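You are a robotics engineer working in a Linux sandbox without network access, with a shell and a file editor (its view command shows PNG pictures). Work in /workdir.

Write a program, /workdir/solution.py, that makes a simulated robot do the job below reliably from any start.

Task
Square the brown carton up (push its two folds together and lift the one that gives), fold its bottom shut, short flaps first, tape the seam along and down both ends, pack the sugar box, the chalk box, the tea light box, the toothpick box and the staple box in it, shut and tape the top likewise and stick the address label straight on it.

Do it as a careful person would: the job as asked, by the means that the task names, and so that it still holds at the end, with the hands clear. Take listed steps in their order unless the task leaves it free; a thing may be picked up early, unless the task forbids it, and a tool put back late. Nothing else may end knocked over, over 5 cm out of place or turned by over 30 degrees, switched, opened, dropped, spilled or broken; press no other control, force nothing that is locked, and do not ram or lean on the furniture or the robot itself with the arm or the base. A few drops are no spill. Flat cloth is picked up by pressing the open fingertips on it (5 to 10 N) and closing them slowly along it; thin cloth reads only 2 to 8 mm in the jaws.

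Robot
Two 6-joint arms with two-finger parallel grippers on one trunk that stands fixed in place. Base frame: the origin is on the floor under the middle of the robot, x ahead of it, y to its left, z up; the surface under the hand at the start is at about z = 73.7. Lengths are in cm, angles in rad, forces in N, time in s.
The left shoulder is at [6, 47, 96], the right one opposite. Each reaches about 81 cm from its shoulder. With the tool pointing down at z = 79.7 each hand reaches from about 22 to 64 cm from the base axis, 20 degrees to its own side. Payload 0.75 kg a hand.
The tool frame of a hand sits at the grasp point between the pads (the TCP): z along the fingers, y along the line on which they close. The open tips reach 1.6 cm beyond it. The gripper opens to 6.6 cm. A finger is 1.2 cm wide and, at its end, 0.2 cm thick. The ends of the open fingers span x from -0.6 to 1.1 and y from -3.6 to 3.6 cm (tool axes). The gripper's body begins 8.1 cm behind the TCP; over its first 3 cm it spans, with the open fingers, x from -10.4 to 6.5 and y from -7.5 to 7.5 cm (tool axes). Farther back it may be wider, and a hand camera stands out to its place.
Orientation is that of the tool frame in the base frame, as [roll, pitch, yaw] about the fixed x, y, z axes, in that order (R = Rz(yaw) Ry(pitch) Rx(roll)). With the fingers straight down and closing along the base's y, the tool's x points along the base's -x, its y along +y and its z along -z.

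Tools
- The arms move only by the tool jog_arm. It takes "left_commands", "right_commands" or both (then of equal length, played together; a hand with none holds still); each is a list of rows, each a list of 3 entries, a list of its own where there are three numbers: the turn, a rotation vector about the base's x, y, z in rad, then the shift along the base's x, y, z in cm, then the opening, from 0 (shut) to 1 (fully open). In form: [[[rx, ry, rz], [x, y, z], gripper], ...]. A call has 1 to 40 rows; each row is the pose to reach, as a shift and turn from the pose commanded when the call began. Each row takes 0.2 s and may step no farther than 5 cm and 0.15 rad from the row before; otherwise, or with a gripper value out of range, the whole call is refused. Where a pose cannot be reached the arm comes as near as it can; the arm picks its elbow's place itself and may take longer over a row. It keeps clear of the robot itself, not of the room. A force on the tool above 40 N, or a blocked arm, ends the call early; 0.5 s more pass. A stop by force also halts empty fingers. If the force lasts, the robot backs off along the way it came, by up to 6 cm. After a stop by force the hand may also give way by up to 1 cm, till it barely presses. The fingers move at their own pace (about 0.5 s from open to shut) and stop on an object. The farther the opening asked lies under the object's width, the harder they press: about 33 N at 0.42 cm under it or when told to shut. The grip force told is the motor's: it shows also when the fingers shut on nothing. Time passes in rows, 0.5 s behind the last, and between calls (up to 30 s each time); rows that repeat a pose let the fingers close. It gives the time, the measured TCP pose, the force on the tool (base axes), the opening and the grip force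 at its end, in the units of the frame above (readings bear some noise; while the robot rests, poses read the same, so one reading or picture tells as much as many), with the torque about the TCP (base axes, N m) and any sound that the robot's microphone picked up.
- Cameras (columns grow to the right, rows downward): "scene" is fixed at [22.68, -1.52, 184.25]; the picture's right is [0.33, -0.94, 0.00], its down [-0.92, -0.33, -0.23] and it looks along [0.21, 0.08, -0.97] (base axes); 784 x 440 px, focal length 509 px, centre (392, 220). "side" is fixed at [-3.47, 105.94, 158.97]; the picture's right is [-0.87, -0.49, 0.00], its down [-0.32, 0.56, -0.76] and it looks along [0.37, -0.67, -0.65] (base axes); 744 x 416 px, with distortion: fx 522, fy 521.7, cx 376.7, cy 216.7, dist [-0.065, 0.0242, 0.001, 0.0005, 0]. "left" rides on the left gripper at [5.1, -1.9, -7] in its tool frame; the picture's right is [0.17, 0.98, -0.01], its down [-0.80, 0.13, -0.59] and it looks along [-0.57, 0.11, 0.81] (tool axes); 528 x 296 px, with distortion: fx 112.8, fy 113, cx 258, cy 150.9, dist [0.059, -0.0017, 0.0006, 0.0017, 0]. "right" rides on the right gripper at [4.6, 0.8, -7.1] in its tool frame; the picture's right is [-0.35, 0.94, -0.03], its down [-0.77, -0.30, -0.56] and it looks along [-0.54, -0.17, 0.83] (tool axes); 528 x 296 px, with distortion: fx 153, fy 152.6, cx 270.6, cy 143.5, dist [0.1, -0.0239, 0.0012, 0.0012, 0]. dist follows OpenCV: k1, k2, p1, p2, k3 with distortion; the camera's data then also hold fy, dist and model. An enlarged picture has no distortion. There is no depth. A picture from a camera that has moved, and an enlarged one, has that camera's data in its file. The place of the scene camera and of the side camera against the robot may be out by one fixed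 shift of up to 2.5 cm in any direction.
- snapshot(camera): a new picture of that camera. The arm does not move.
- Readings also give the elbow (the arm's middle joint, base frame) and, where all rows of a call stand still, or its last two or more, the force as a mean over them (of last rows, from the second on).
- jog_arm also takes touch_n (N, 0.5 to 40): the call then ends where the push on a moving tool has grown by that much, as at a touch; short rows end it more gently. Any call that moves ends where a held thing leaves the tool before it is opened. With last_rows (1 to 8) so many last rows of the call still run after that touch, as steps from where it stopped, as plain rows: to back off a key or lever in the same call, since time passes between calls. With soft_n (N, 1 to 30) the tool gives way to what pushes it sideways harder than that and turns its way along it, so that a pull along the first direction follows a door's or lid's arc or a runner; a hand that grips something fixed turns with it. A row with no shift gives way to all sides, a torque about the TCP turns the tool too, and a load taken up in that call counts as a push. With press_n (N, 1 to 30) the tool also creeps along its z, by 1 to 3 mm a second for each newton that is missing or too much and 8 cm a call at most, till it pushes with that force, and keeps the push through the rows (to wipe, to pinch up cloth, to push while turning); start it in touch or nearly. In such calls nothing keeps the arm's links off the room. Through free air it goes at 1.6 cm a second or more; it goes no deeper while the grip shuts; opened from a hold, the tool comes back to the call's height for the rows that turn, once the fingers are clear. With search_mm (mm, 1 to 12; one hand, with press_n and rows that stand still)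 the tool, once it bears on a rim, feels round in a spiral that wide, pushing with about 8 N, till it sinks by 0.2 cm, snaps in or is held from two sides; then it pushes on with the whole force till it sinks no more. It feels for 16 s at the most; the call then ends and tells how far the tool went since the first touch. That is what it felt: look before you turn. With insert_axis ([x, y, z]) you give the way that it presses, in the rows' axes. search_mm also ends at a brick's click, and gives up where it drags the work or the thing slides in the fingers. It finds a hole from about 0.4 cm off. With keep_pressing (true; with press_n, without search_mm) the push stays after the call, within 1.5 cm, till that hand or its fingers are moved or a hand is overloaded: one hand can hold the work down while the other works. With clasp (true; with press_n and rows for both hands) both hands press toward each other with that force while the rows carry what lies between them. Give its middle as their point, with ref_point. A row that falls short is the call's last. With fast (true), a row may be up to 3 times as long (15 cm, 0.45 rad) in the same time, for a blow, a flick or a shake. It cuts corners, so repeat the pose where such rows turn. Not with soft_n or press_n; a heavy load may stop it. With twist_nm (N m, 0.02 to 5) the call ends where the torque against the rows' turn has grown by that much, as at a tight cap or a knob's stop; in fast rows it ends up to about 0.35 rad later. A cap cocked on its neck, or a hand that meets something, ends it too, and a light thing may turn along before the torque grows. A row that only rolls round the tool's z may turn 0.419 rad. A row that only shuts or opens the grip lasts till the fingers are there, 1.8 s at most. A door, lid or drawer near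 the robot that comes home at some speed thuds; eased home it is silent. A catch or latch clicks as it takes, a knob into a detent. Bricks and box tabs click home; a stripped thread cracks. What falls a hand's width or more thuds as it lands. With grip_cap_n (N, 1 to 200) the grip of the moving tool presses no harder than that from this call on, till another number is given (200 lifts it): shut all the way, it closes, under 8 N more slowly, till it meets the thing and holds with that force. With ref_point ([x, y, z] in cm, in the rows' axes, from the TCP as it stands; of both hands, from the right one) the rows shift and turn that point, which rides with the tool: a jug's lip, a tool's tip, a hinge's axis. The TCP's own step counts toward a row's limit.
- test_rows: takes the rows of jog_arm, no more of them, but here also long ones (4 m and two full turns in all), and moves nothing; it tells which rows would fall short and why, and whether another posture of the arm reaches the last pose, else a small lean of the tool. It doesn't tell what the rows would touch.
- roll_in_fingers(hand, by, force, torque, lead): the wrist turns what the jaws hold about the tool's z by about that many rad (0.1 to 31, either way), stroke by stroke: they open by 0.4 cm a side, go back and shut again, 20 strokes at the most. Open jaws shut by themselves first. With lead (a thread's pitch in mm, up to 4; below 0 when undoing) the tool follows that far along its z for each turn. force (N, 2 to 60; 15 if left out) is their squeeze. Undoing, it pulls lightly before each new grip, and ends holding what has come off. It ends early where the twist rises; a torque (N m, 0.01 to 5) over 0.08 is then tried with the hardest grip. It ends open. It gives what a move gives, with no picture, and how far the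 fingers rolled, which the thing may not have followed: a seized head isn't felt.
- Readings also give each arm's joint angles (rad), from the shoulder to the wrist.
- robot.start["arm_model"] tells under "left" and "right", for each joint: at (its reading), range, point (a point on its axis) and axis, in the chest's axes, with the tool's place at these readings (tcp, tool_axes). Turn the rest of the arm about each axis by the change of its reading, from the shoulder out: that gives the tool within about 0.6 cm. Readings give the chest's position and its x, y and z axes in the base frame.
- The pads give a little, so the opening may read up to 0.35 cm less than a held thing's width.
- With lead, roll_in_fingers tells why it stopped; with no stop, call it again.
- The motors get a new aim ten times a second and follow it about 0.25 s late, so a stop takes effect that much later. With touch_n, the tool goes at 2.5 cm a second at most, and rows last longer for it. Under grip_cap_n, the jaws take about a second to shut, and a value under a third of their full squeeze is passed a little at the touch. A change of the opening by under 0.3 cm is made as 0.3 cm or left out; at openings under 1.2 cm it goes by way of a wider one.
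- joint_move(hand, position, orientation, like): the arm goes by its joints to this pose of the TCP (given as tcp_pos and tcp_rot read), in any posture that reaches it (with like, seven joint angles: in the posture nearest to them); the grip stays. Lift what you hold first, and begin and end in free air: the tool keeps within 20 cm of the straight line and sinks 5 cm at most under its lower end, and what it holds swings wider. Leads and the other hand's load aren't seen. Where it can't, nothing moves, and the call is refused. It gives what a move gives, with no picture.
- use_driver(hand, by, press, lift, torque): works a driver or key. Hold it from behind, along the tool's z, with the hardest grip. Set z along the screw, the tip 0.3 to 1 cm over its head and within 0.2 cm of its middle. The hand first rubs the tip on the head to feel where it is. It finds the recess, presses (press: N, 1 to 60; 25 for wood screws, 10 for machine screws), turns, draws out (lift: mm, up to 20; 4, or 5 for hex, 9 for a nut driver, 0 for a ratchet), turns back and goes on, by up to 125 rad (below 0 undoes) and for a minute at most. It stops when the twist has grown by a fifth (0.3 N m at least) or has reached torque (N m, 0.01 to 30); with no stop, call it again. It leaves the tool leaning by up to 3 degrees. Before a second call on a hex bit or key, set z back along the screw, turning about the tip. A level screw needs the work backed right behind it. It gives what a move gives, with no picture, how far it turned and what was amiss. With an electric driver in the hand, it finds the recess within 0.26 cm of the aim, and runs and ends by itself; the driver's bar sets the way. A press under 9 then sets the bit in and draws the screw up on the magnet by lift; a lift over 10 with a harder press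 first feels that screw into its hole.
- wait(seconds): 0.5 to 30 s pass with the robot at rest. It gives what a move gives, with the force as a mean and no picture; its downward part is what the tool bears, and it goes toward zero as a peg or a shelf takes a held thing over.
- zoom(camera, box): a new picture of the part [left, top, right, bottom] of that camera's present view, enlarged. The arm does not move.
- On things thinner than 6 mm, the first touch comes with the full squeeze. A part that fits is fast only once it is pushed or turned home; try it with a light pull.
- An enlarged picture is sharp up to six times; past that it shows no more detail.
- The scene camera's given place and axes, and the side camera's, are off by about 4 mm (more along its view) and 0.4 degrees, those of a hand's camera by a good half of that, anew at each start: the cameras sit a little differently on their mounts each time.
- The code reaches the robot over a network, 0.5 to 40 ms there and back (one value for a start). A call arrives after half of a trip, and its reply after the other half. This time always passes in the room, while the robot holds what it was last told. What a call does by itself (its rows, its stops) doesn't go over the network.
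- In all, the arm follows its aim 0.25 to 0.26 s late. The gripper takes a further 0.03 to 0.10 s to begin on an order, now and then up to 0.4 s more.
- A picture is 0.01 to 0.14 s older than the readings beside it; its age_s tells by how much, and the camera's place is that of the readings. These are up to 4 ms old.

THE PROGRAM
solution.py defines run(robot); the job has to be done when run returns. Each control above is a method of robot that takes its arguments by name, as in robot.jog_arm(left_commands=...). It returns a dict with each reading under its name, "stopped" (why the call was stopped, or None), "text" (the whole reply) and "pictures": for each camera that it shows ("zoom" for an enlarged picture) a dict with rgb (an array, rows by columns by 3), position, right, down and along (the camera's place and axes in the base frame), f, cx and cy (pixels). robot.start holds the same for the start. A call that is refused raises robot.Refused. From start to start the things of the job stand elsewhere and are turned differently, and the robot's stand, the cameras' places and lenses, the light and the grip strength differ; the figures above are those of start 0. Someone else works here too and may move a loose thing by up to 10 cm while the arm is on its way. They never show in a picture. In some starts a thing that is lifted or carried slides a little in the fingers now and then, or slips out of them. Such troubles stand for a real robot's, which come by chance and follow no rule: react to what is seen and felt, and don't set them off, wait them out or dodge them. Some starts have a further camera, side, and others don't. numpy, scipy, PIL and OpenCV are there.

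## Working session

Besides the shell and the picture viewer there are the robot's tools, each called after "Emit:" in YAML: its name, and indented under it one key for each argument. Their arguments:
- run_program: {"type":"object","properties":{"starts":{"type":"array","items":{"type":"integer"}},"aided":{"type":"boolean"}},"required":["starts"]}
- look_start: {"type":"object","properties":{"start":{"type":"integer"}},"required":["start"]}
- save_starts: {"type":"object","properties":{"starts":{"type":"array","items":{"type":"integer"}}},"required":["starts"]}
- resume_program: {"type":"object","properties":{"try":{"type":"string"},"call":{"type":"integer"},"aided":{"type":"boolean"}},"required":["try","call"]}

Start 0 reads:
clock: 0.0
left_tcp_pos: [34.81, 43.45, 106.79]
left_tcp_rot: [3.142, -0.012, -3.142]
left_force: [-0.3, 0.7, 0.0]
left_torque: [0.0, 0.03, 0.0]
left_opening: 6.61
left_finger_force: 0.1
left_joint angles: [0.122, -0.218, 0.0, 1.784, 0.002, 1.59, 0.12]
left_elbow: [5.3, 47.11, 126.59]
right_tcp_pos: [28.58, 3.26, 94.41]
right_tcp_rot: [-3.126, -0.007, -3.136]
right_force: [0.5, 0.2, -1.0]
right_torque: [0.02, -0.01, -0.01]
right_opening: 6.61
right_finger_force: 0.0
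right_joint angles: [1.148, 0.791, 0.0, 0.731, 0.0, 1.639, 1.143]
right_elbow: [16.48, -23.7, 112.89]
chest position: [0.01, -0.02, 96.01]
chest axes: [[1.0, 0.0, 0.0], [0.0, 1.0, 0.0], [0.0, 0.0, 1.0]]
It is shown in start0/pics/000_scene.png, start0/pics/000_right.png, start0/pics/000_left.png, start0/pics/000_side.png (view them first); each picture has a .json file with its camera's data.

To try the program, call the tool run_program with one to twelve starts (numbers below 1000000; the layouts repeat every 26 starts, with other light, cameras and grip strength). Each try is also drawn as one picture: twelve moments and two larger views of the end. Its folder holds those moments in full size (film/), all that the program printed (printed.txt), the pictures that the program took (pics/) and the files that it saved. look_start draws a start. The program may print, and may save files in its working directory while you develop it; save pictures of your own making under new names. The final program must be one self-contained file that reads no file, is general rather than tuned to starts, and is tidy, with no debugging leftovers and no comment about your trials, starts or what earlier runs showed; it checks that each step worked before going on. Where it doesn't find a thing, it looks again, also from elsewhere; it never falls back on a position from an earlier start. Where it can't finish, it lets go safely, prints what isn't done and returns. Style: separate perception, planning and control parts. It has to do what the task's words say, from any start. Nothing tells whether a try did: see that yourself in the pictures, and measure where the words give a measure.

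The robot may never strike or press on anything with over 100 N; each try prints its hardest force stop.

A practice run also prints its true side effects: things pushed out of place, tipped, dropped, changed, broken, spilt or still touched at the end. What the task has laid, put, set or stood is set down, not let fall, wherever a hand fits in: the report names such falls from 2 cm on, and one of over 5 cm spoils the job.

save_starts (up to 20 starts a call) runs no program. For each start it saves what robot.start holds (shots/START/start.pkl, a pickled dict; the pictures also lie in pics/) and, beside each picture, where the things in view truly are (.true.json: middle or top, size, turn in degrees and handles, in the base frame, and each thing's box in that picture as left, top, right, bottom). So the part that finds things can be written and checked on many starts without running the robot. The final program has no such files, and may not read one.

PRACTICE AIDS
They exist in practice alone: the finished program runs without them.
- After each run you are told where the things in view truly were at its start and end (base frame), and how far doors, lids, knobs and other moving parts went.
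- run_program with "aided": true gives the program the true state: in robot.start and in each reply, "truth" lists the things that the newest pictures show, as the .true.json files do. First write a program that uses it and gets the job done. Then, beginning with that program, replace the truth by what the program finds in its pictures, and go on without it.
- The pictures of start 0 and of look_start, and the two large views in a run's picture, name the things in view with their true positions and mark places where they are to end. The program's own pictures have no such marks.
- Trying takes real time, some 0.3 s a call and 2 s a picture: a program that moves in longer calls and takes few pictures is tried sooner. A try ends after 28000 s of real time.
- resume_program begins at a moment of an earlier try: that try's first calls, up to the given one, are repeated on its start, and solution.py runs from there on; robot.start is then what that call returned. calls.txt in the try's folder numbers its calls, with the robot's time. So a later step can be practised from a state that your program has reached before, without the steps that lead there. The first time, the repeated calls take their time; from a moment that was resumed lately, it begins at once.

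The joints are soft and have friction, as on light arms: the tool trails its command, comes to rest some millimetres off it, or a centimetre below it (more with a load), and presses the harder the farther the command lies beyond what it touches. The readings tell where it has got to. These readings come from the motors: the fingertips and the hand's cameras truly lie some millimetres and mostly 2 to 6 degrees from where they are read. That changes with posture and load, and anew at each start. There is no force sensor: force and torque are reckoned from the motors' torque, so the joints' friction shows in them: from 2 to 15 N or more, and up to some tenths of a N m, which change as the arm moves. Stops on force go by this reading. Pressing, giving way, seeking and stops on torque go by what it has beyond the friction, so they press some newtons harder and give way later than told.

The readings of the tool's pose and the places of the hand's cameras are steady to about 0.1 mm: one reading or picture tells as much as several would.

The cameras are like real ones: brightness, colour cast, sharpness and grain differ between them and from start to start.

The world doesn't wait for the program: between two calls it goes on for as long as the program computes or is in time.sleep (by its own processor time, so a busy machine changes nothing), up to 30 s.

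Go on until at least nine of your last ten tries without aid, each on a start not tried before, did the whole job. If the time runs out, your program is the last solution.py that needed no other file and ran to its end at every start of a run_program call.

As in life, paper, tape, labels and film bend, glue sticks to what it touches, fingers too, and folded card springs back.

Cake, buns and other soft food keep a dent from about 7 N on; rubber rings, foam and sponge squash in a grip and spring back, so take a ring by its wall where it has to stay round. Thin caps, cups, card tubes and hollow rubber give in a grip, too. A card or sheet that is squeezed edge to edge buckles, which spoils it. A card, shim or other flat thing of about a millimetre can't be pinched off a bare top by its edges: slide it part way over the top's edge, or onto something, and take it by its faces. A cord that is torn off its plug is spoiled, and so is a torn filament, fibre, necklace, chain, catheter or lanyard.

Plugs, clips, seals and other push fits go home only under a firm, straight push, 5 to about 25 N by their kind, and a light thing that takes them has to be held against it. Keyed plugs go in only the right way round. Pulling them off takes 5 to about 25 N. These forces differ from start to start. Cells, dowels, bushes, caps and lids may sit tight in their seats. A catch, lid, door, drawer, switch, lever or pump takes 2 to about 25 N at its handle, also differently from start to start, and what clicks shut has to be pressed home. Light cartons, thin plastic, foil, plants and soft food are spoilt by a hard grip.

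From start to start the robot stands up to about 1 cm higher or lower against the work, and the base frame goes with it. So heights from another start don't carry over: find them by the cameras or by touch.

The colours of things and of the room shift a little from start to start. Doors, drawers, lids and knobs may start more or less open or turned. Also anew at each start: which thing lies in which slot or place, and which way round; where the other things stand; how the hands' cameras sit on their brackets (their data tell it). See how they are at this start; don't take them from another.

```bash
cd /workdir && ls -laR . | head -50 && cat start0/pics/*.json; nproc; free -g; python3 -V
```

```text
.:
total 16
drwxr-xr-x  4 agent agent 4096 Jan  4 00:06 .
drwxr-xr-x 22 root  root  4096 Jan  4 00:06 ..
drwxr-xr-x  2 agent agent 4096 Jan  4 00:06 pics
drwxr-xr-x  3 agent agent 4096 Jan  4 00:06 start0

./pics:
total 8
drwxr-xr-x 2 agent agent 4096 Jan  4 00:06 .
drwxr-xr-x 4 agent agent 4096 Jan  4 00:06 ..

./start0:
total 12
drwxr-xr-x 3 agent agent 4096 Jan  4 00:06 .
drwxr-xr-x 4 agent agent 4096 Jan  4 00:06 ..
drwxr-xr-x 2 agent agent 4096 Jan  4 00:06 pics

./start0/pics:
total 1392
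drwxr-xr-x 2 agent agent   4096 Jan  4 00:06 .
drwxr-xr-x 3 agent agent   4096 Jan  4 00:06 ..
-rw-r--r-- 1 agent agent    271 Jan  1  1970 000_left.json
-rw-r--r-- 1 agent agent 256175 Jan  1  1970 000_left.png
-rw-r--r-- 1 agent agent    269 Jan  1  1970 000_right.json
-rw-r--r-- 1 agent agent 212444 Jan  1  1970 000_right.png
-rw-r--r-- 1 agent agent    195 Jan  1  1970 000_scene.json
-rw-r--r-- 1 agent agent 460920 Jan  1  1970 000_scene.png
-rw-r--r-- 1 agent agent    274 Jan  1  1970 000_side.json
-rw-r--r-- 1 agent agent 464412 Jan  1  1970 000_side.png
{"position": [29.76, 41.57, 113.76], "right": [-0.1728, 0.9849, 0.0116], "down": [0.806, 0.1345, 0.5765], "along": [0.5662, 0.109, -0.8171], "f": 112.8, "cx": 258.0, "cy": 150.9, "fy": 113.0, "dist": [0.059, -0.0017, 0.0006, 0.0017, 0], "model": "radial", "age_s": 0.026}{"position": [24.1, 4.14, 101.58], "right": [0.3422, 0.9396, 0.009], "down": [0.7746, -0.2875, 0.5635], "along": [0.5321, -0.1858, -0.8261], "f": 153.0, "cx": 270.6, "cy": 143.5, "fy": 152.6, "dist": [0.1, -0.0239, 0.0012, 0.0012, 0], "model": "radial", "age_s": 0.019}{"position": [22.68, -1.52, 184.25], "right": [0.3336, -0.9427, 0.0], "down": [-0.9185, -0.325, -0.2252], "along": [0.2123, 0.0751, -0.9743], "f": 509.1, "cx": 392.0, "cy": 220.0, "age_s": 0.016}{"position": [-3.47, 105.94, 158.97], "right": [-0.8732, -0.4873, 0.0], "down": [-0.3151, 0.5647, -0.7628], "along": [0.3717, -0.6661, -0.6467], "f": 522.0, "cx": 376.7, "cy": 216.7, "fy": 521.7, "dist": [-0.065, 0.0242, 0.001, 0.0005, 0], "model": "radial", "age_s": 0.036}2
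               total        used        free      shared  buff/cache   available
Mem:               3           0           3           0           0           3
Swap:              0           0           0
Python 3.13.15
```

View /workdir/start0/pics/000_scene.png

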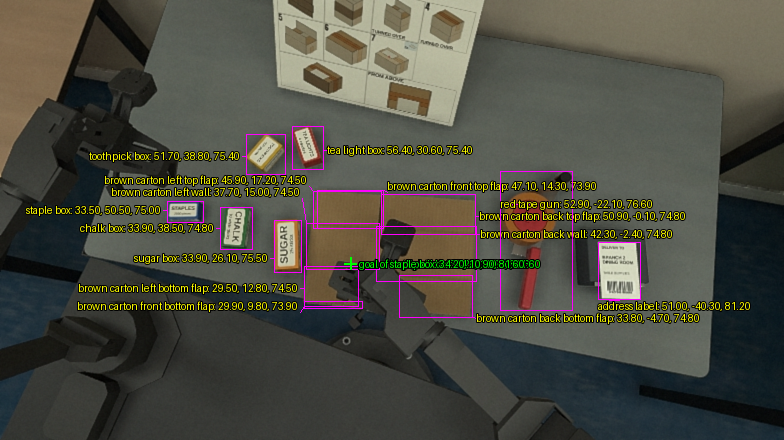

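View /workdir/start0/pics/000_side.png

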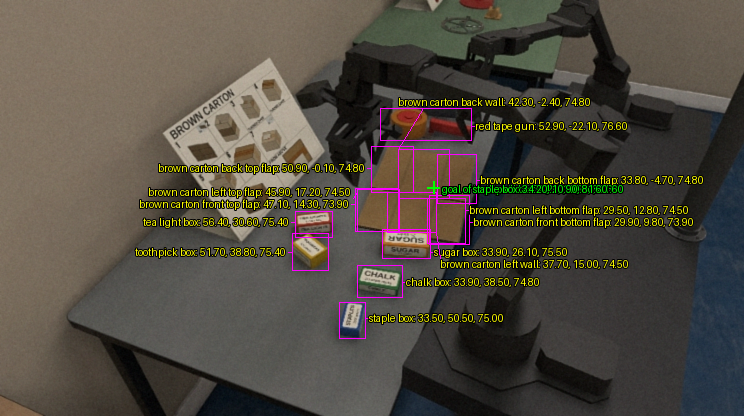

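View /workdir/start0/pics/000_right.png

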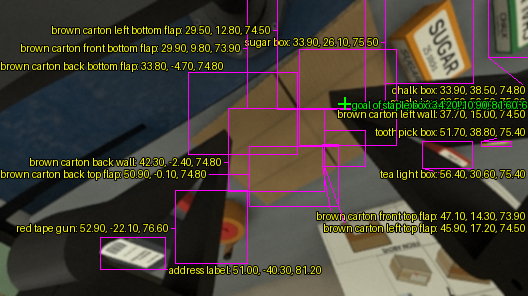

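View /workdir/start0/pics/000_left.png

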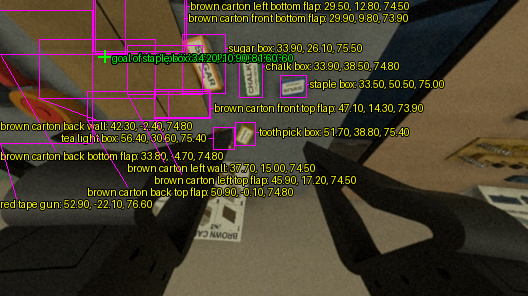

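Emit:
save_starts:
  starts: [0,1,2,3,4,5,6,7,8,9,10,11,12]

```text
shots/0: start.pkl, pics/000_scene.true.json, pics/000_right.true.json, pics/000_left.true.json, pics/000_side.true.json
shots/1: start.pkl, pics/000_scene.true.json, pics/000_right.true.json, pics/000_left.true.json, pics/000_side.true.json
shots/2: start.pkl, pics/000_scene.true.json, pics/000_right.true.json, pics/000_left.true.json, pics/000_side.true.json
shots/3: start.pkl, pics/000_scene.true.json, pics/000_right.true.json, pics/000_left.true.json, pics/000_side.true.json
shots/4: start.pkl, pics/000_scene.true.json, pics/000_right.true.json, pics/000_left.true.json, pics/000_side.true.json
shots/5: start.pkl, pics/000_scene.true.json, pics/000_right.true.json, pics/000_left.true.json, pics/000_side.true.json
shots/6: start.pkl, pics/000_scene.true.json, pics/000_right.true.json, pics/000_left.true.json, pics/000_side.true.json
shots/7: start.pkl, pics/000_scene.true.json, pics/000_right.true.json, pics/000_left.true.json, pics/000_side.true.json
shots/8: start.pkl, pics/000_scene.true.json, pics/000_right.true.json, pics/000_left.true.json, pics/000_side.true.json
shots/9: start.pkl, pics/000_scene.true.json, pics/000_right.true.json, pics/000_left.true.json, pics/000_side.true.json
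shots/10: start.pkl, pics/000_scene.true.json, pics/000_right.true.json, pics/000_left.true.json, pics/000_side.true.json
shots/11: start.pkl, pics/000_scene.true.json, pics/000_right.true.json, pics/000_left.true.json, pics/000_side.true.json
shots/12: start.pkl, pics/000_scene.true.json, pics/000_right.true.json, pics/000_left.true.json, pics/000_side.true.json
```

```bash
cd /workdir && ls -R shots | head -40; cat shots/0/pics/*scene.true.json
```

```text
shots:
0
1
10
11
12
2
3
4
5
6
7
8
9

shots/0:
pics
start.pkl

shots/0/pics:
000_left.json
000_left.png
000_left.true.json
000_right.json
000_right.png
000_right.true.json
000_scene.json
000_scene.png
000_scene.true.json
000_side.json
000_side.png
000_side.true.json

shots/1:
pics
start.pkl

shots/1/pics:
000_left.json
000_left.png
{"time_s": 0.0, "things": [{"name": "sugar box", "centre": [33.9, 26.1, 75.5], "size": [10.5, 5.0, 3.6], "yaw": 23.0, "tilt": 0, "foot_top_z": [73.7, 77.3], "box": [274, 220, 301, 272]}, {"name": "brown carton inside", "top": [34.2, 10.9, 81.6], "size": [19.8, 13.8], "yaw": -75.0}, {"name": "chalk box", "centre": [33.9, 38.5, 74.8], "size": [8.8, 5.2, 2.2], "yaw": -164.0, "tilt": 0, "foot_top_z": [73.7, 75.9], "box": [220, 207, 252, 249]}, {"name": "tea light box", "centre": [56.4, 30.6, 75.4], "size": [8.2, 4.2, 3.4], "yaw": -141.0, "tilt": 0, "foot_top_z": [73.7, 77.1], "box": [292, 126, 323, 169]}, {"name": "toothpick box", "centre": [51.7, 38.8, 75.4], "size": [7.0, 4.8, 3.4], "yaw": 162.0, "tilt": 0, "foot_top_z": [73.7, 77.1], "box": [246, 134, 285, 174]}, {"name": "staple box", "centre": [33.5, 50.5, 75.0], "size": [6.6, 4.0, 2.6], "yaw": -70.0, "tilt": 0, "foot_top_z": [73.7, 76.3], "box": [167, 201, 203, 222]}, {"name": "address label", "centre": [51.0, -40.3, 81.2], "size": [7.6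, 11.4, 0.0], "yaw": -72.0, "tilt": 0, "foot_top_z": [81.2, 81.3], "box": [598, 242, 640, 299]}, {"name": "brown carton front bottom flap", "centre": [29.9, 9.8, 73.9], "handles": [[26.1, 12.3, 73.9]], "moves": "turns", "axis": [-0.26, 0.97, 0.0], "pivot": [33.6, 10.8, 73.9], "now": 0.0, "shut_open": [90.0, 0.0], "box": [304, 301, 362, 308]}, {"name": "brown carton back bottom flap", "centre": [33.8, -4.7, 74.8], "handles": [[31.8, -8.8, 74.8]], "moves": "turns", "axis": [0.26, -0.97, 0.0], "pivot": [37.5, -3.7, 74.8], "now": 0.0, "shut_open": [90.0, 0.0], "box": [399, 275, 472, 317]}, {"name": "brown carton left bottom flap", "centre": [29.5, 12.8, 74.5], "handles": [[27.2, 9.7, 74.6]], "moves": "turns", "axis": [0.26, -0.97, 0.03], "pivot": [33.2, 13.8, 74.5], "now": 0.0, "shut_open": [90.0, 0.0], "box": [304, 266, 358, 306]}, {"name": "brown carton back wall", "centre": [42.3, -2.4, 74.8], "moves": "turns", "axis": [-0.97, -0.26, 0.0], "pivot": [45.1, -12.6, 74.6], "now": 178.0, "shut_open": [90.0, 0.0], "box": [376, 226, 476, 281]}, {"name": "brown carton left wall", "centre": [37.7, 15.0, 74.5], "moves": "turns", "axis": [-0.97, -0.26, 0.0], "pivot": [39.6, 7.7, 74.6], "now": 2.0, "shut_open": [90.0, 0.0], "box": [306, 223, 379, 269]}, {"name": "brown carton front top flap", "centre": [47.1, 14.3, 73.9], "handles": [[49.9, 15.1, 73.9]], "moves": "turns", "axis": [0.26, -0.97, 0.0], "pivot": [43.4, 13.4, 73.9], "now": 0.0, "shut_open": [90.0, 0.0], "box": [317, 190, 383, 228]}, {"name": "brown carton left top flap", "centre": [45.9, 17.2, 74.5], "handles": [[48.8, 17.9, 74.5]], "moves": "turns", "axis": [-0.26, 0.97, -0.03], "pivot": [42.2, 16.2, 74.5], "now": 0.0, "shut_open": [90.0, 0.0], "box": [313, 191, 381, 228]}, {"name": "brown carton back top flap", "centre":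 [50.9, -0.1, 74.8], "handles": [[53.8, 0.6, 74.8]], "moves": "turns", "axis": [-0.26, 0.97, 0.0], "pivot": [47.2, -1.1, 74.8], "now": 0.0, "shut_open": [90.0, 0.0], "box": [381, 194, 475, 234]}, {"name": "red tape gun", "centre": [52.9, -22.1, 76.6], "size": [30.7, 12.5, 5.8], "yaw": 6.0, "tilt": 0, "foot_top_z": [73.7, 79.5], "handles": [[43.7, -24.8, 76.6]], "box": [500, 171, 572, 310]}]}
```

```bash
cd /workdir && python3 -c "
import pickle,json
d=pickle.load(open('shots/0/start.pkl','rb'))
for k,v in d.items():
    if k=='pictures':
        for c,p in v.items(): print(c,{a:(b if a!='rgb' else b.shape) for a,b in p.items()})
    else: print(k,v)
"; for c in side right left; do python3 -c "
import json
for t in json.load(open('/workdir/shots/0/pics/000_$c.true.json'))['things']: print(t)
print()"; done; pip list 2>/dev/null
```

```text
stopped None
text clock: 0.0
left_tcp_pos: [34.81, 43.45, 106.79]
left_tcp_rot: [3.142, -0.012, -3.142]
left_force: [-0.3, 0.7, 0.0]
left_torque: [0.0, 0.03, 0.0]
left_opening: 6.61
left_finger_force: 0.1
left_joint angles: [0.122, -0.218, 0.0, 1.784, 0.002, 1.59, 0.12]
left_elbow: [5.3, 47.11, 126.59]
right_tcp_pos: [28.58, 3.26, 94.41]
right_tcp_rot: [-3.126, -0.007, -3.136]
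right_force: [0.5, 0.2, -1.0]
right_torque: [0.02, -0.01, -0.01]
right_opening: 6.61
right_finger_force: 0.0
right_joint angles: [1.148, 0.791, 0.0, 0.731, 0.0, 1.639, 1.143]
right_elbow: [16.48, -23.7, 112.89]
chest position: [0.01, -0.02, 96.01]
chest axes: [[1.0, 0.0, 0.0], [0.0, 1.0, 0.0], [0.0, 0.0, 1.0]]
clock 0.0
left_tcp_pos [34.81, 43.45, 106.79]
left_tcp_rot [3.142, -0.012, -3.142]
left_force [-0.3, 0.7, 0.0]
left_torque [0.0, 0.03, 0.0]
left_opening 6.61
left_finger_force 0.1
left_joint angles [0.122, -0.218, 0.0, 1.784, 0.002, 1.59, 0.12]
left_elbow [5.3, 47.11, 126.59]
right_tcp_pos [28.58, 3.26, 94.41]
right_tcp_rot [-3.126, -0.007, -3.136]
right_force [0.5, 0.2, -1.0]
right_torque [0.02, -0.01, -0.01]
right_opening 6.61
right_finger_force 0.0
right_joint angles [1.148, 0.791, 0.0, 0.731, 0.0, 1.639, 1.143]
right_elbow [16.48, -23.7, 112.89]
chest position [0.01, -0.02, 96.01]
chest axes [[1.0, 0.0, 0.0], [0.0, 1.0, 0.0], [0.0, 0.0, 1.0]]
scene {'position': array([ 22.68,  -1.52, 184.25]), 'right': array([ 0.3336, -0.9427,  0.    ]), 'down': array([-0.9185, -0.325 , -0.2252]), 'along': array([ 0.2123,  0.0751, -0.9743]), 'f': 509.1, 'cx': 392.0, 'cy': 220.0, 'age_s': 0.016, 'rgb': (440, 784, 3)}
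right {'position': array([ 24.1 ,   4.14, 101.58]), 'right': array([0.3422, 0.9396, 0.009 ]), 'down': array([ 0.7746, -0.2875,  0.5635]), 'along': array([ 0.5321, -0.1858, -0.8261]), 'f': 153.0, 'cx': 270.6, 'cy': 143.5, 'fy': 152.6, 'dist': array([ 0.1   , -0.0239,  0.0012,  0.0012,  0.    ]), 'model': 'radial', 'age_s': 0.019, 'rgb': (296, 528, 3)}
left {'position': array([ 29.76,  41.57, 113.76]), 'right': array([-0.1728,  0.9849,  0.0116]), 'down': array([0.806 , 0.1345, 0.5765]), 'along': array([ 0.5662,  0.109 , -0.8171]), 'f': 112.8, 'cx': 258.0, 'cy': 150.9, 'fy': 113.0, 'dist': array([ 0.059 , -0.0017,  0.0006,  0.0017,  0.    ]), 'model': 'radial', 'age_s': 0.026, 'rgb': (296, 528, 3)}
side {'position': array([ -3.47, 105.94, 158.97]), 'right': array([-0.8732, -0.4873,  0.    ]), 'down': array([-0.3151,  0.5647, -0.7628]), 'along': array([ 0.3717, -0.6661, -0.6467]), 'f': 522.0, 'cx': 376.7, 'cy': 216.7, 'fy': 521.7, 'dist': array([-0.065 ,  0.0242,  0.001 ,  0.0005,  0.    ]), 'model': 'radial', 'age_s': 0.036, 'rgb': (416, 744, 3)}
arm_model {'left': {'at': [0.12165, -0.21852, 0.0, 1.78303, 0.00157, 1.59069, 0.12043], 'range': [[-3.05433, 3.05433], [-1.81514, 1.22173], [0.0, 0.0], [0.03491, 3.10669], [-3.05433, 3.05433], [-1.8326, 2.19911], [-3.05433, 3.05433]], 'point': [[6.0, 47.0, -4.8], [6.0, 47.0, 0.0], [6.0, 47.0, 0.0], [5.32, 47.08, 30.58], [25.17, 44.65, 30.7], [35.1, 43.44, 30.76], [34.95, 43.44, 20.29]], 'axis': [[0.0, 0.0, -1.0], [0.1214, 0.9926, 0.0], [0.0, 0.0, 0.0], [0.1214, 0.9926, 0.0], [-0.9926, 0.1214, -0.0062], [0.1214, 0.9926, -0.0016], [0.0138, -0.0001, 0.9999]], 'slides': [False, False, False, False, False, False, False], 'tcp': [34.83, 43.44, 10.79], 'tool_axes': [[-0.9999, 0.0005, 0.013], [0.0005, 1.0, 0.0001], [-0.013, 0.0001, -0.9999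]]}, 'right': {'at': [1.14843, 0.79029, 0.0, 0.73077, 0.0007, 1.63904, 1.14249], 'range': [[-3.05433, 3.05433], [-1.81514, 1.22173], [0.0, 0.0], [0.03491, 3.10669], [-3.05433, 3.05433], [-1.8326, 2.19911], [-3.05433, 3.05433]], 'point': [[6.0, -47.0, -4.81], [6.0, -47.0, 0.0], [6.0, -47.0, 0.0], [16.45, -23.73, 16.88], [24.64, -5.51, 17.88], [28.74, 3.6, 18.37], [28.65, 3.42, 7.9]], 'axis': [[0.0, 0.0, 1.0], [-0.9121, 0.4099, 0.0], [0.0, 0.0, 0.0], [-0.9121, 0.4099, 0.0], [0.4094, 0.911, 0.0498], [-0.9122, 0.4099, 0.0007], [-0.0082, -0.0165, -0.9998]], 'slides': [False, False, False, False, False, False, False], 'tcp': [28.58, 3.26, -1.6], 'tool_axes': [[-1.0, -0.0052, 0.0075], [-0.0053, 0.9999, -0.0165], [-0.0074, -0.0165, -0.9998]]}}
{'name': 'sugar box', 'centre': [33.9, 26.1, 75.5], 'size': [10.5, 5.0, 3.6], 'yaw': 23.0, 'tilt': 0, 'foot_top_z': [73.7, 77.3], 'box': [382, 229, 430, 258]}
{'name': 'brown carton inside', 'top': [34.2, 10.9, 81.6], 'size': [19.8, 13.8], 'yaw': -75.0}
{'name': 'chalk box', 'centre': [33.9, 38.5, 74.8], 'size': [8.8, 5.2, 2.2], 'yaw': -164.0, 'tilt': 0, 'foot_top_z': [73.7, 75.9], 'box': [357, 265, 402, 297]}
{'name': 'tea light box', 'centre': [56.4, 30.6, 75.4], 'size': [8.2, 4.2, 3.4], 'yaw': -141.0, 'tilt': 0, 'foot_top_z': [73.7, 77.1], 'box': [295, 211, 332, 237]}
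{'name': 'toothpick box', 'centre': [51.7, 38.8, 75.4], 'size': [7.0, 4.8, 3.4], 'yaw': 162.0, 'tilt': 0, 'foot_top_z': [73.7, 77.1], 'box': [292, 233, 328, 270]}
{'name': 'staple box', 'centre': [33.5, 50.5, 75.0], 'size': [6.6, 4.0, 2.6], 'yaw': -70.0, 'tilt': 0, 'foot_top_z': [73.7, 76.3], 'box': [339, 302, 365, 338]}
{'name': 'address label', 'centre': [51.0, -40.3, 81.2], 'size': [7.6, 11.4, 0.0], 'yaw': -72.0, 'tilt': 0, 'foot_top_z': [81.2, 81.3]}
{'name': 'brown carton front bottom flap', 'centre': [29.9, 9.8, 73.9], 'handles': [[26.1, 12.3, 73.9]], 'moves': 'turns', 'axis': [-0.26, 0.97, 0.0], 'pivot': [33.6, 10.8, 73.9], 'now': 0.0, 'shut_open': [90.0, 0.0], 'box': [429, 195, 469, 244]}
{'name': 'brown carton back bottom flap', 'centre': [33.8, -4.7, 74.8], 'handles': [[31.8, -8.8, 74.8]], 'moves': 'turns', 'axis': [0.26, -0.97, 0.0], 'pivot': [37.5, -3.7, 74.8], 'now': 0.0, 'shut_open': [90.0, 0.0], 'box': [437, 154, 476, 203]}
{'name': 'brown carton left bottom flap', 'centre': [29.5, 12.8, 74.5], 'handles': [[27.2, 9.7, 74.6]], 'moves': 'turns', 'axis': [0.26, -0.97, 0.03], 'pivot': [33.2, 13.8, 74.5], 'now': 0.0, 'shut_open': [90.0, 0.0], 'box': [427, 198, 465, 243]}
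{'name': 'brown carton back wall', 'centre': [42.3, -2.4, 74.8], 'moves': 'turns', 'axis': [-0.97, -0.26, 0.0], 'pivot': [45.1, -12.6, 74.6], 'now': 178.0, 'shut_open': [90.0, 0.0], 'box': [398, 149, 449, 198]}
{'name': 'brown carton left wall', 'centre': [37.7, 15.0, 74.5], 'moves': 'turns', 'axis': [-0.97, -0.26, 0.0], 'pivot': [39.6, 7.7, 74.6], 'now': 2.0, 'shut_open': [90.0, 0.0], 'box': [387, 192, 436, 232]}
{'name': 'brown carton front top flap', 'centre': [47.1, 14.3, 73.9], 'handles': [[49.9, 15.1, 73.9]], 'moves': 'turns', 'axis': [0.26, -0.97, 0.0], 'pivot': [43.4, 13.4, 73.9], 'now': 0.0, 'shut_open': [90.0, 0.0], 'box': [355, 188, 398, 231]}
{'name': 'brown carton left top flap', 'centre': [45.9, 17.2, 74.5], 'handles': [[48.8, 17.9, 74.5]], 'moves': 'turns', 'axis': [-0.26, 0.97, -0.03], 'pivot': [42.2, 16.2, 74.5], 'now': 0.0, 'shut_open': [90.0, 0.0], 'box': [357, 189, 399, 231]}
{'name': 'brown carton back top flap', 'centre': [50.9, -0.1, 74.8], 'handles': [[53.8, 0.6, 74.8]], 'moves': 'turns', 'axis': [-0.26, 0.97, 0.0], 'pivot': [47.2, -1.1, 74.8], 'now': 0.0, 'shut_open': [90.0, 0.0], 'box': [371, 146, 413, 192]}
{'name': 'red tape gun', 'centre': [52.9, -22.1, 76.6], 'size': [30.7, 12.5, 5.8], 'yaw': 6.0, 'tilt': 0, 'foot_top_z': [73.7, 79.5], 'handles': [[43.7, -24.8, 76.6]], 'box': [380, 108, 471, 140]}

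{'name': 'sugar box', 'centre': [33.9, 26.1, 75.5], 'size': [10.5, 5.0, 3.6], 'yaw': 23.0, 'tilt': 0, 'foot_top_z': [73.7, 77.3], 'box': [385, -1, 473, 83]}
{'name': 'brown carton inside', 'top': [34.2, 10.9, 81.6], 'size': [19.8, 13.8], 'yaw': -75.0}
{'name': 'chalk box', 'centre': [33.9, 38.5, 74.8], 'size': [8.8, 5.2, 2.2], 'yaw': -164.0, 'tilt': 0, 'foot_top_z': [73.7, 75.9], 'box': [488, -41, 556, 57]}
{'name': 'tea light box', 'centre': [56.4, 30.6, 75.4], 'size': [8.2, 4.2, 3.4], 'yaw': -141.0, 'tilt': 0, 'foot_top_z': [73.7, 77.1], 'box': [422, 141, 472, 168]}
{'name': 'toothpick box', 'centre': [51.7, 38.8, 75.4], 'size': [7.0, 4.8, 3.4], 'yaw': 162.0, 'tilt': 0, 'foot_top_z': [73.7, 77.1], 'box': [481, 141, 511, 146]}
{'name': 'staple box', 'centre': [33.5, 50.5, 75.0], 'size': [6.6, 4.0, 2.6], 'yaw': -70.0, 'tilt': 0, 'foot_top_z': [73.7, 76.3], 'box': [538, -13, 560, 26]}
{'name': 'address label', 'centre': [51.0, -40.3, 81.2], 'size': [7.6, 11.4, 0.0], 'yaw': -72.0, 'tilt': 0, 'foot_top_z': [81.2, 81.3], 'box': [100, 237, 165, 269]}
{'name': 'brown carton front bottom flap', 'centre': [29.9, 9.8, 73.9], 'handles': [[26.1, 12.3, 73.9]], 'moves': 'turns', 'axis': [-0.26, 0.97, 0.0], 'pivot': [33.6, 10.8, 73.9], 'now': 0.0, 'shut_open': [90.0, 0.0], 'box': [247, -6, 365, 108]}
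{'name': 'brown carton back bottom flap', 'centre': [33.8, -4.7, 74.8], 'handles': [[31.8, -8.8, 74.8]], 'moves': 'turns', 'axis': [0.26, -0.97, 0.0], 'pivot': [37.5, -3.7, 74.8], 'now': 0.0, 'shut_open': [90.0, 0.0], 'box': [188, 72, 297, 154]}
{'name': 'brown carton left bottom flap', 'centre': [29.5, 12.8, 74.5], 'handles': [[27.2, 9.7, 74.6]], 'moves': 'turns', 'axis': [0.26, -0.97, 0.03], 'pivot': [33.2, 13.8, 74.5], 'now': 0.0, 'shut_open': [90.0, 0.0], 'box': [277, -5, 385, 109]}
{'name': 'brown carton back wall', 'centre': [42.3, -2.4, 74.8], 'moves': 'turns', 'axis': [-0.97, -0.26, 0.0], 'pivot': [45.1, -12.6, 74.6], 'now': 178.0, 'shut_open': [90.0, 0.0], 'box': [228, 108, 324, 191]}
{'name': 'brown carton left wall', 'centre': [37.7, 15.0, 74.5], 'moves': 'turns', 'axis': [-0.97, -0.26, 0.0], 'pivot': [39.6, 7.7, 74.6], 'now': 2.0, 'shut_open': [90.0, 0.0], 'box': [299, 49, 396, 145]}
{'name': 'brown carton front top flap', 'centre': [47.1, 14.3, 73.9], 'handles': [[49.9, 15.1, 73.9]], 'moves': 'turns', 'axis': [0.26, -0.97, 0.0], 'pivot': [43.4, 13.4, 73.9], 'now': 0.0, 'shut_open': [90.0, 0.0], 'box': [322, 144, 338, 166]}
{'name': 'brown carton left top flap', 'centre': [45.9, 17.2, 74.5], 'handles': [[48.8, 17.9, 74.5]], 'moves': 'turns', 'axis': [-0.26, 0.97, -0.03], 'pivot': [42.2, 16.2, 74.5], 'now': 0.0, 'shut_open': [90.0, 0.0], 'box': [324, 130, 365, 166]}
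{'name': 'brown carton back top flap', 'centre': [50.9, -0.1, 74.8], 'handles': [[53.8, 0.6, 74.8]], 'moves': 'turns', 'axis': [-0.26, 0.97, 0.0], 'pivot': [47.2, -1.1, 74.8], 'now': 0.0, 'shut_open': [90.0, 0.0], 'box': [249, 146, 338, 206]}
{'name': 'red tape gun', 'centre': [52.9, -22.1, 76.6], 'size': [30.7, 12.5, 5.8], 'yaw': 6.0, 'tilt': 0, 'foot_top_z': [73.7, 79.5], 'handles': [[43.7, -24.8, 76.6]], 'box': [175, 190, 247, 263]}

{'name': 'sugar box', 'centre': [33.9, 26.1, 75.5], 'size': [10.5, 5.0, 3.6], 'yaw': 23.0, 'tilt': 0, 'foot_top_z': [73.7, 77.3], 'box': [182, 34, 225, 93]}
{'name': 'brown carton inside', 'top': [34.2, 10.9, 81.6], 'size': [19.8, 13.8], 'yaw': -75.0}
{'name': 'chalk box', 'centre': [33.9, 38.5, 74.8], 'size': [8.8, 5.2, 2.2], 'yaw': -164.0, 'tilt': 0, 'foot_top_z': [73.7, 75.9], 'box': [239, 57, 262, 97]}
{'name': 'tea light box', 'centre': [56.4, 30.6, 75.4], 'size': [8.2, 4.2, 3.4], 'yaw': -141.0, 'tilt': 0, 'foot_top_z': [73.7, 77.1], 'box': [213, 127, 234, 149]}
{'name': 'toothpick box', 'centre': [51.7, 38.8, 75.4], 'size': [7.0, 4.8, 3.4], 'yaw': 162.0, 'tilt': 0, 'foot_top_z': [73.7, 77.1], 'box': [235, 122, 255, 145]}
{'name': 'staple box', 'centre': [33.5, 50.5, 75.0], 'size': [6.6, 4.0, 2.6], 'yaw': -70.0, 'tilt': 0, 'foot_top_z': [73.7, 76.3], 'box': [280, 75, 306, 97]}
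{'name': 'address label', 'centre': [51.0, -40.3, 81.2], 'size': [7.6, 11.4, 0.0], 'yaw': -72.0, 'tilt': 0, 'foot_top_z': [81.2, 81.3]}
{'name': 'brown carton front bottom flap', 'centre': [29.9, 9.8, 73.9], 'handles': [[26.1, 12.3, 73.9]], 'moves': 'turns', 'axis': [-0.26, 0.97, 0.0], 'pivot': [33.6, 10.8, 73.9], 'now': 0.0, 'shut_open': [90.0, 0.0], 'box': [93, -12, 184, 51]}
{'name': 'brown carton back bottom flap', 'centre': [33.8, -4.7, 74.8], 'handles': [[31.8, -8.8, 74.8]], 'moves': 'turns', 'axis': [0.26, -0.97, 0.0], 'pivot': [37.5, -3.7, 74.8], 'now': 0.0, 'shut_open': [90.0, 0.0], 'box': [-14, -19, 125, 54]}
{'name': 'brown carton left bottom flap', 'centre': [29.5, 12.8, 74.5], 'handles': [[27.2, 9.7, 74.6]], 'moves': 'turns', 'axis': [0.26, -0.97, 0.03], 'pivot': [33.2, 13.8, 74.5], 'now': 0.0, 'shut_open': [90.0, 0.0], 'box': [95, -11, 186, 53]}
{'name': 'brown carton back wall', 'centre': [42.3, -2.4, 74.8], 'moves': 'turns', 'axis': [-0.97, -0.26, 0.0], 'pivot': [45.1, -12.6, 74.6], 'now': 178.0, 'shut_open': [90.0, 0.0], 'box': [39, 39, 155, 98]}
{'name': 'brown carton left wall', 'centre': [37.7, 15.0, 74.5], 'moves': 'turns', 'axis': [-0.97, -0.26, 0.0], 'pivot': [39.6, 7.7, 74.6], 'now': 2.0, 'shut_open': [90.0, 0.0], 'box': [127, 45, 202, 94]}
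{'name': 'brown carton front top flap', 'centre': [47.1, 14.3, 73.9], 'handles': [[49.9, 15.1, 73.9]], 'moves': 'turns', 'axis': [0.26, -0.97, 0.0], 'pivot': [43.4, 13.4, 73.9], 'now': 0.0, 'shut_open': [90.0, 0.0], 'box': [154, 91, 210, 118]}
{'name': 'brown carton left top flap', 'centre': [45.9, 17.2, 74.5], 'handles': [[48.8, 17.9, 74.5]], 'moves': 'turns', 'axis': [-0.26, 0.97, -0.03], 'pivot': [42.2, 16.2, 74.5], 'now': 0.0, 'shut_open': [90.0, 0.0], 'box': [154, 89, 209, 117]}
{'name': 'brown carton back top flap', 'centre': [50.9, -0.1, 74.8], 'handles': [[53.8, 0.6, 74.8]], 'moves': 'turns', 'axis': [-0.26, 0.97, 0.0], 'pivot': [47.2, -1.1, 74.8], 'now': 0.0, 'shut_open': [90.0, 0.0], 'box': [87, 91, 168, 120]}
{'name': 'red tape gun', 'centre': [52.9, -22.1, 76.6], 'size': [30.7, 12.5, 5.8], 'yaw': 6.0, 'tilt': 0, 'foot_top_z': [73.7, 79.5], 'handles': [[43.7, -24.8, 76.6]], 'box': [-59, 10, 92, 143]}
```

Emit:
save_starts:
  starts: [13,14,15,16,17,18,19,20,21,22,23,24,25]

```text
shots/13: start.pkl, pics/000_scene.true.json, pics/000_right.true.json, pics/000_left.true.json, pics/000_side.true.json
shots/14: start.pkl, pics/000_scene.true.json, pics/000_right.true.json, pics/000_left.true.json, pics/000_side.true.json
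shots/15: start.pkl, pics/000_scene.true.json, pics/000_right.true.json, pics/000_left.true.json, pics/000_side.true.json
shots/16: start.pkl, pics/000_scene.true.json, pics/000_right.true.json, pics/000_left.true.json, pics/000_side.true.json
shots/17: start.pkl, pics/000_scene.true.json, pics/000_right.true.json, pics/000_left.true.json, pics/000_side.true.json
shots/18: start.pkl, pics/000_scene.true.json, pics/000_right.true.json, pics/000_left.true.json, pics/000_side.true.json
shots/19: start.pkl, pics/000_scene.true.json, pics/000_right.true.json, pics/000_left.true.json, pics/000_side.true.json
shots/20: start.pkl, pics/000_scene.true.json, pics/000_right.true.json, pics/000_left.true.json, pics/000_side.true.json
shots/21: start.pkl, pics/000_scene.true.json, pics/000_right.true.json, pics/000_left.true.json, pics/000_side.true.json
shots/22: start.pkl, pics/000_scene.true.json, pics/000_right.true.json, pics/000_left.true.json, pics/000_side.true.json
shots/23: start.pkl, pics/000_scene.true.json, pics/000_right.true.json, pics/000_left.true.json, pics/000_side.true.json
shots/24: start.pkl, pics/000_scene.true.json, pics/000_right.true.json, pics/000_left.true.json, pics/000_side.true.json
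shots/25: start.pkl, pics/000_scene.true.json, pics/000_right.true.json, pics/000_left.true.json, pics/000_side.true.json
```

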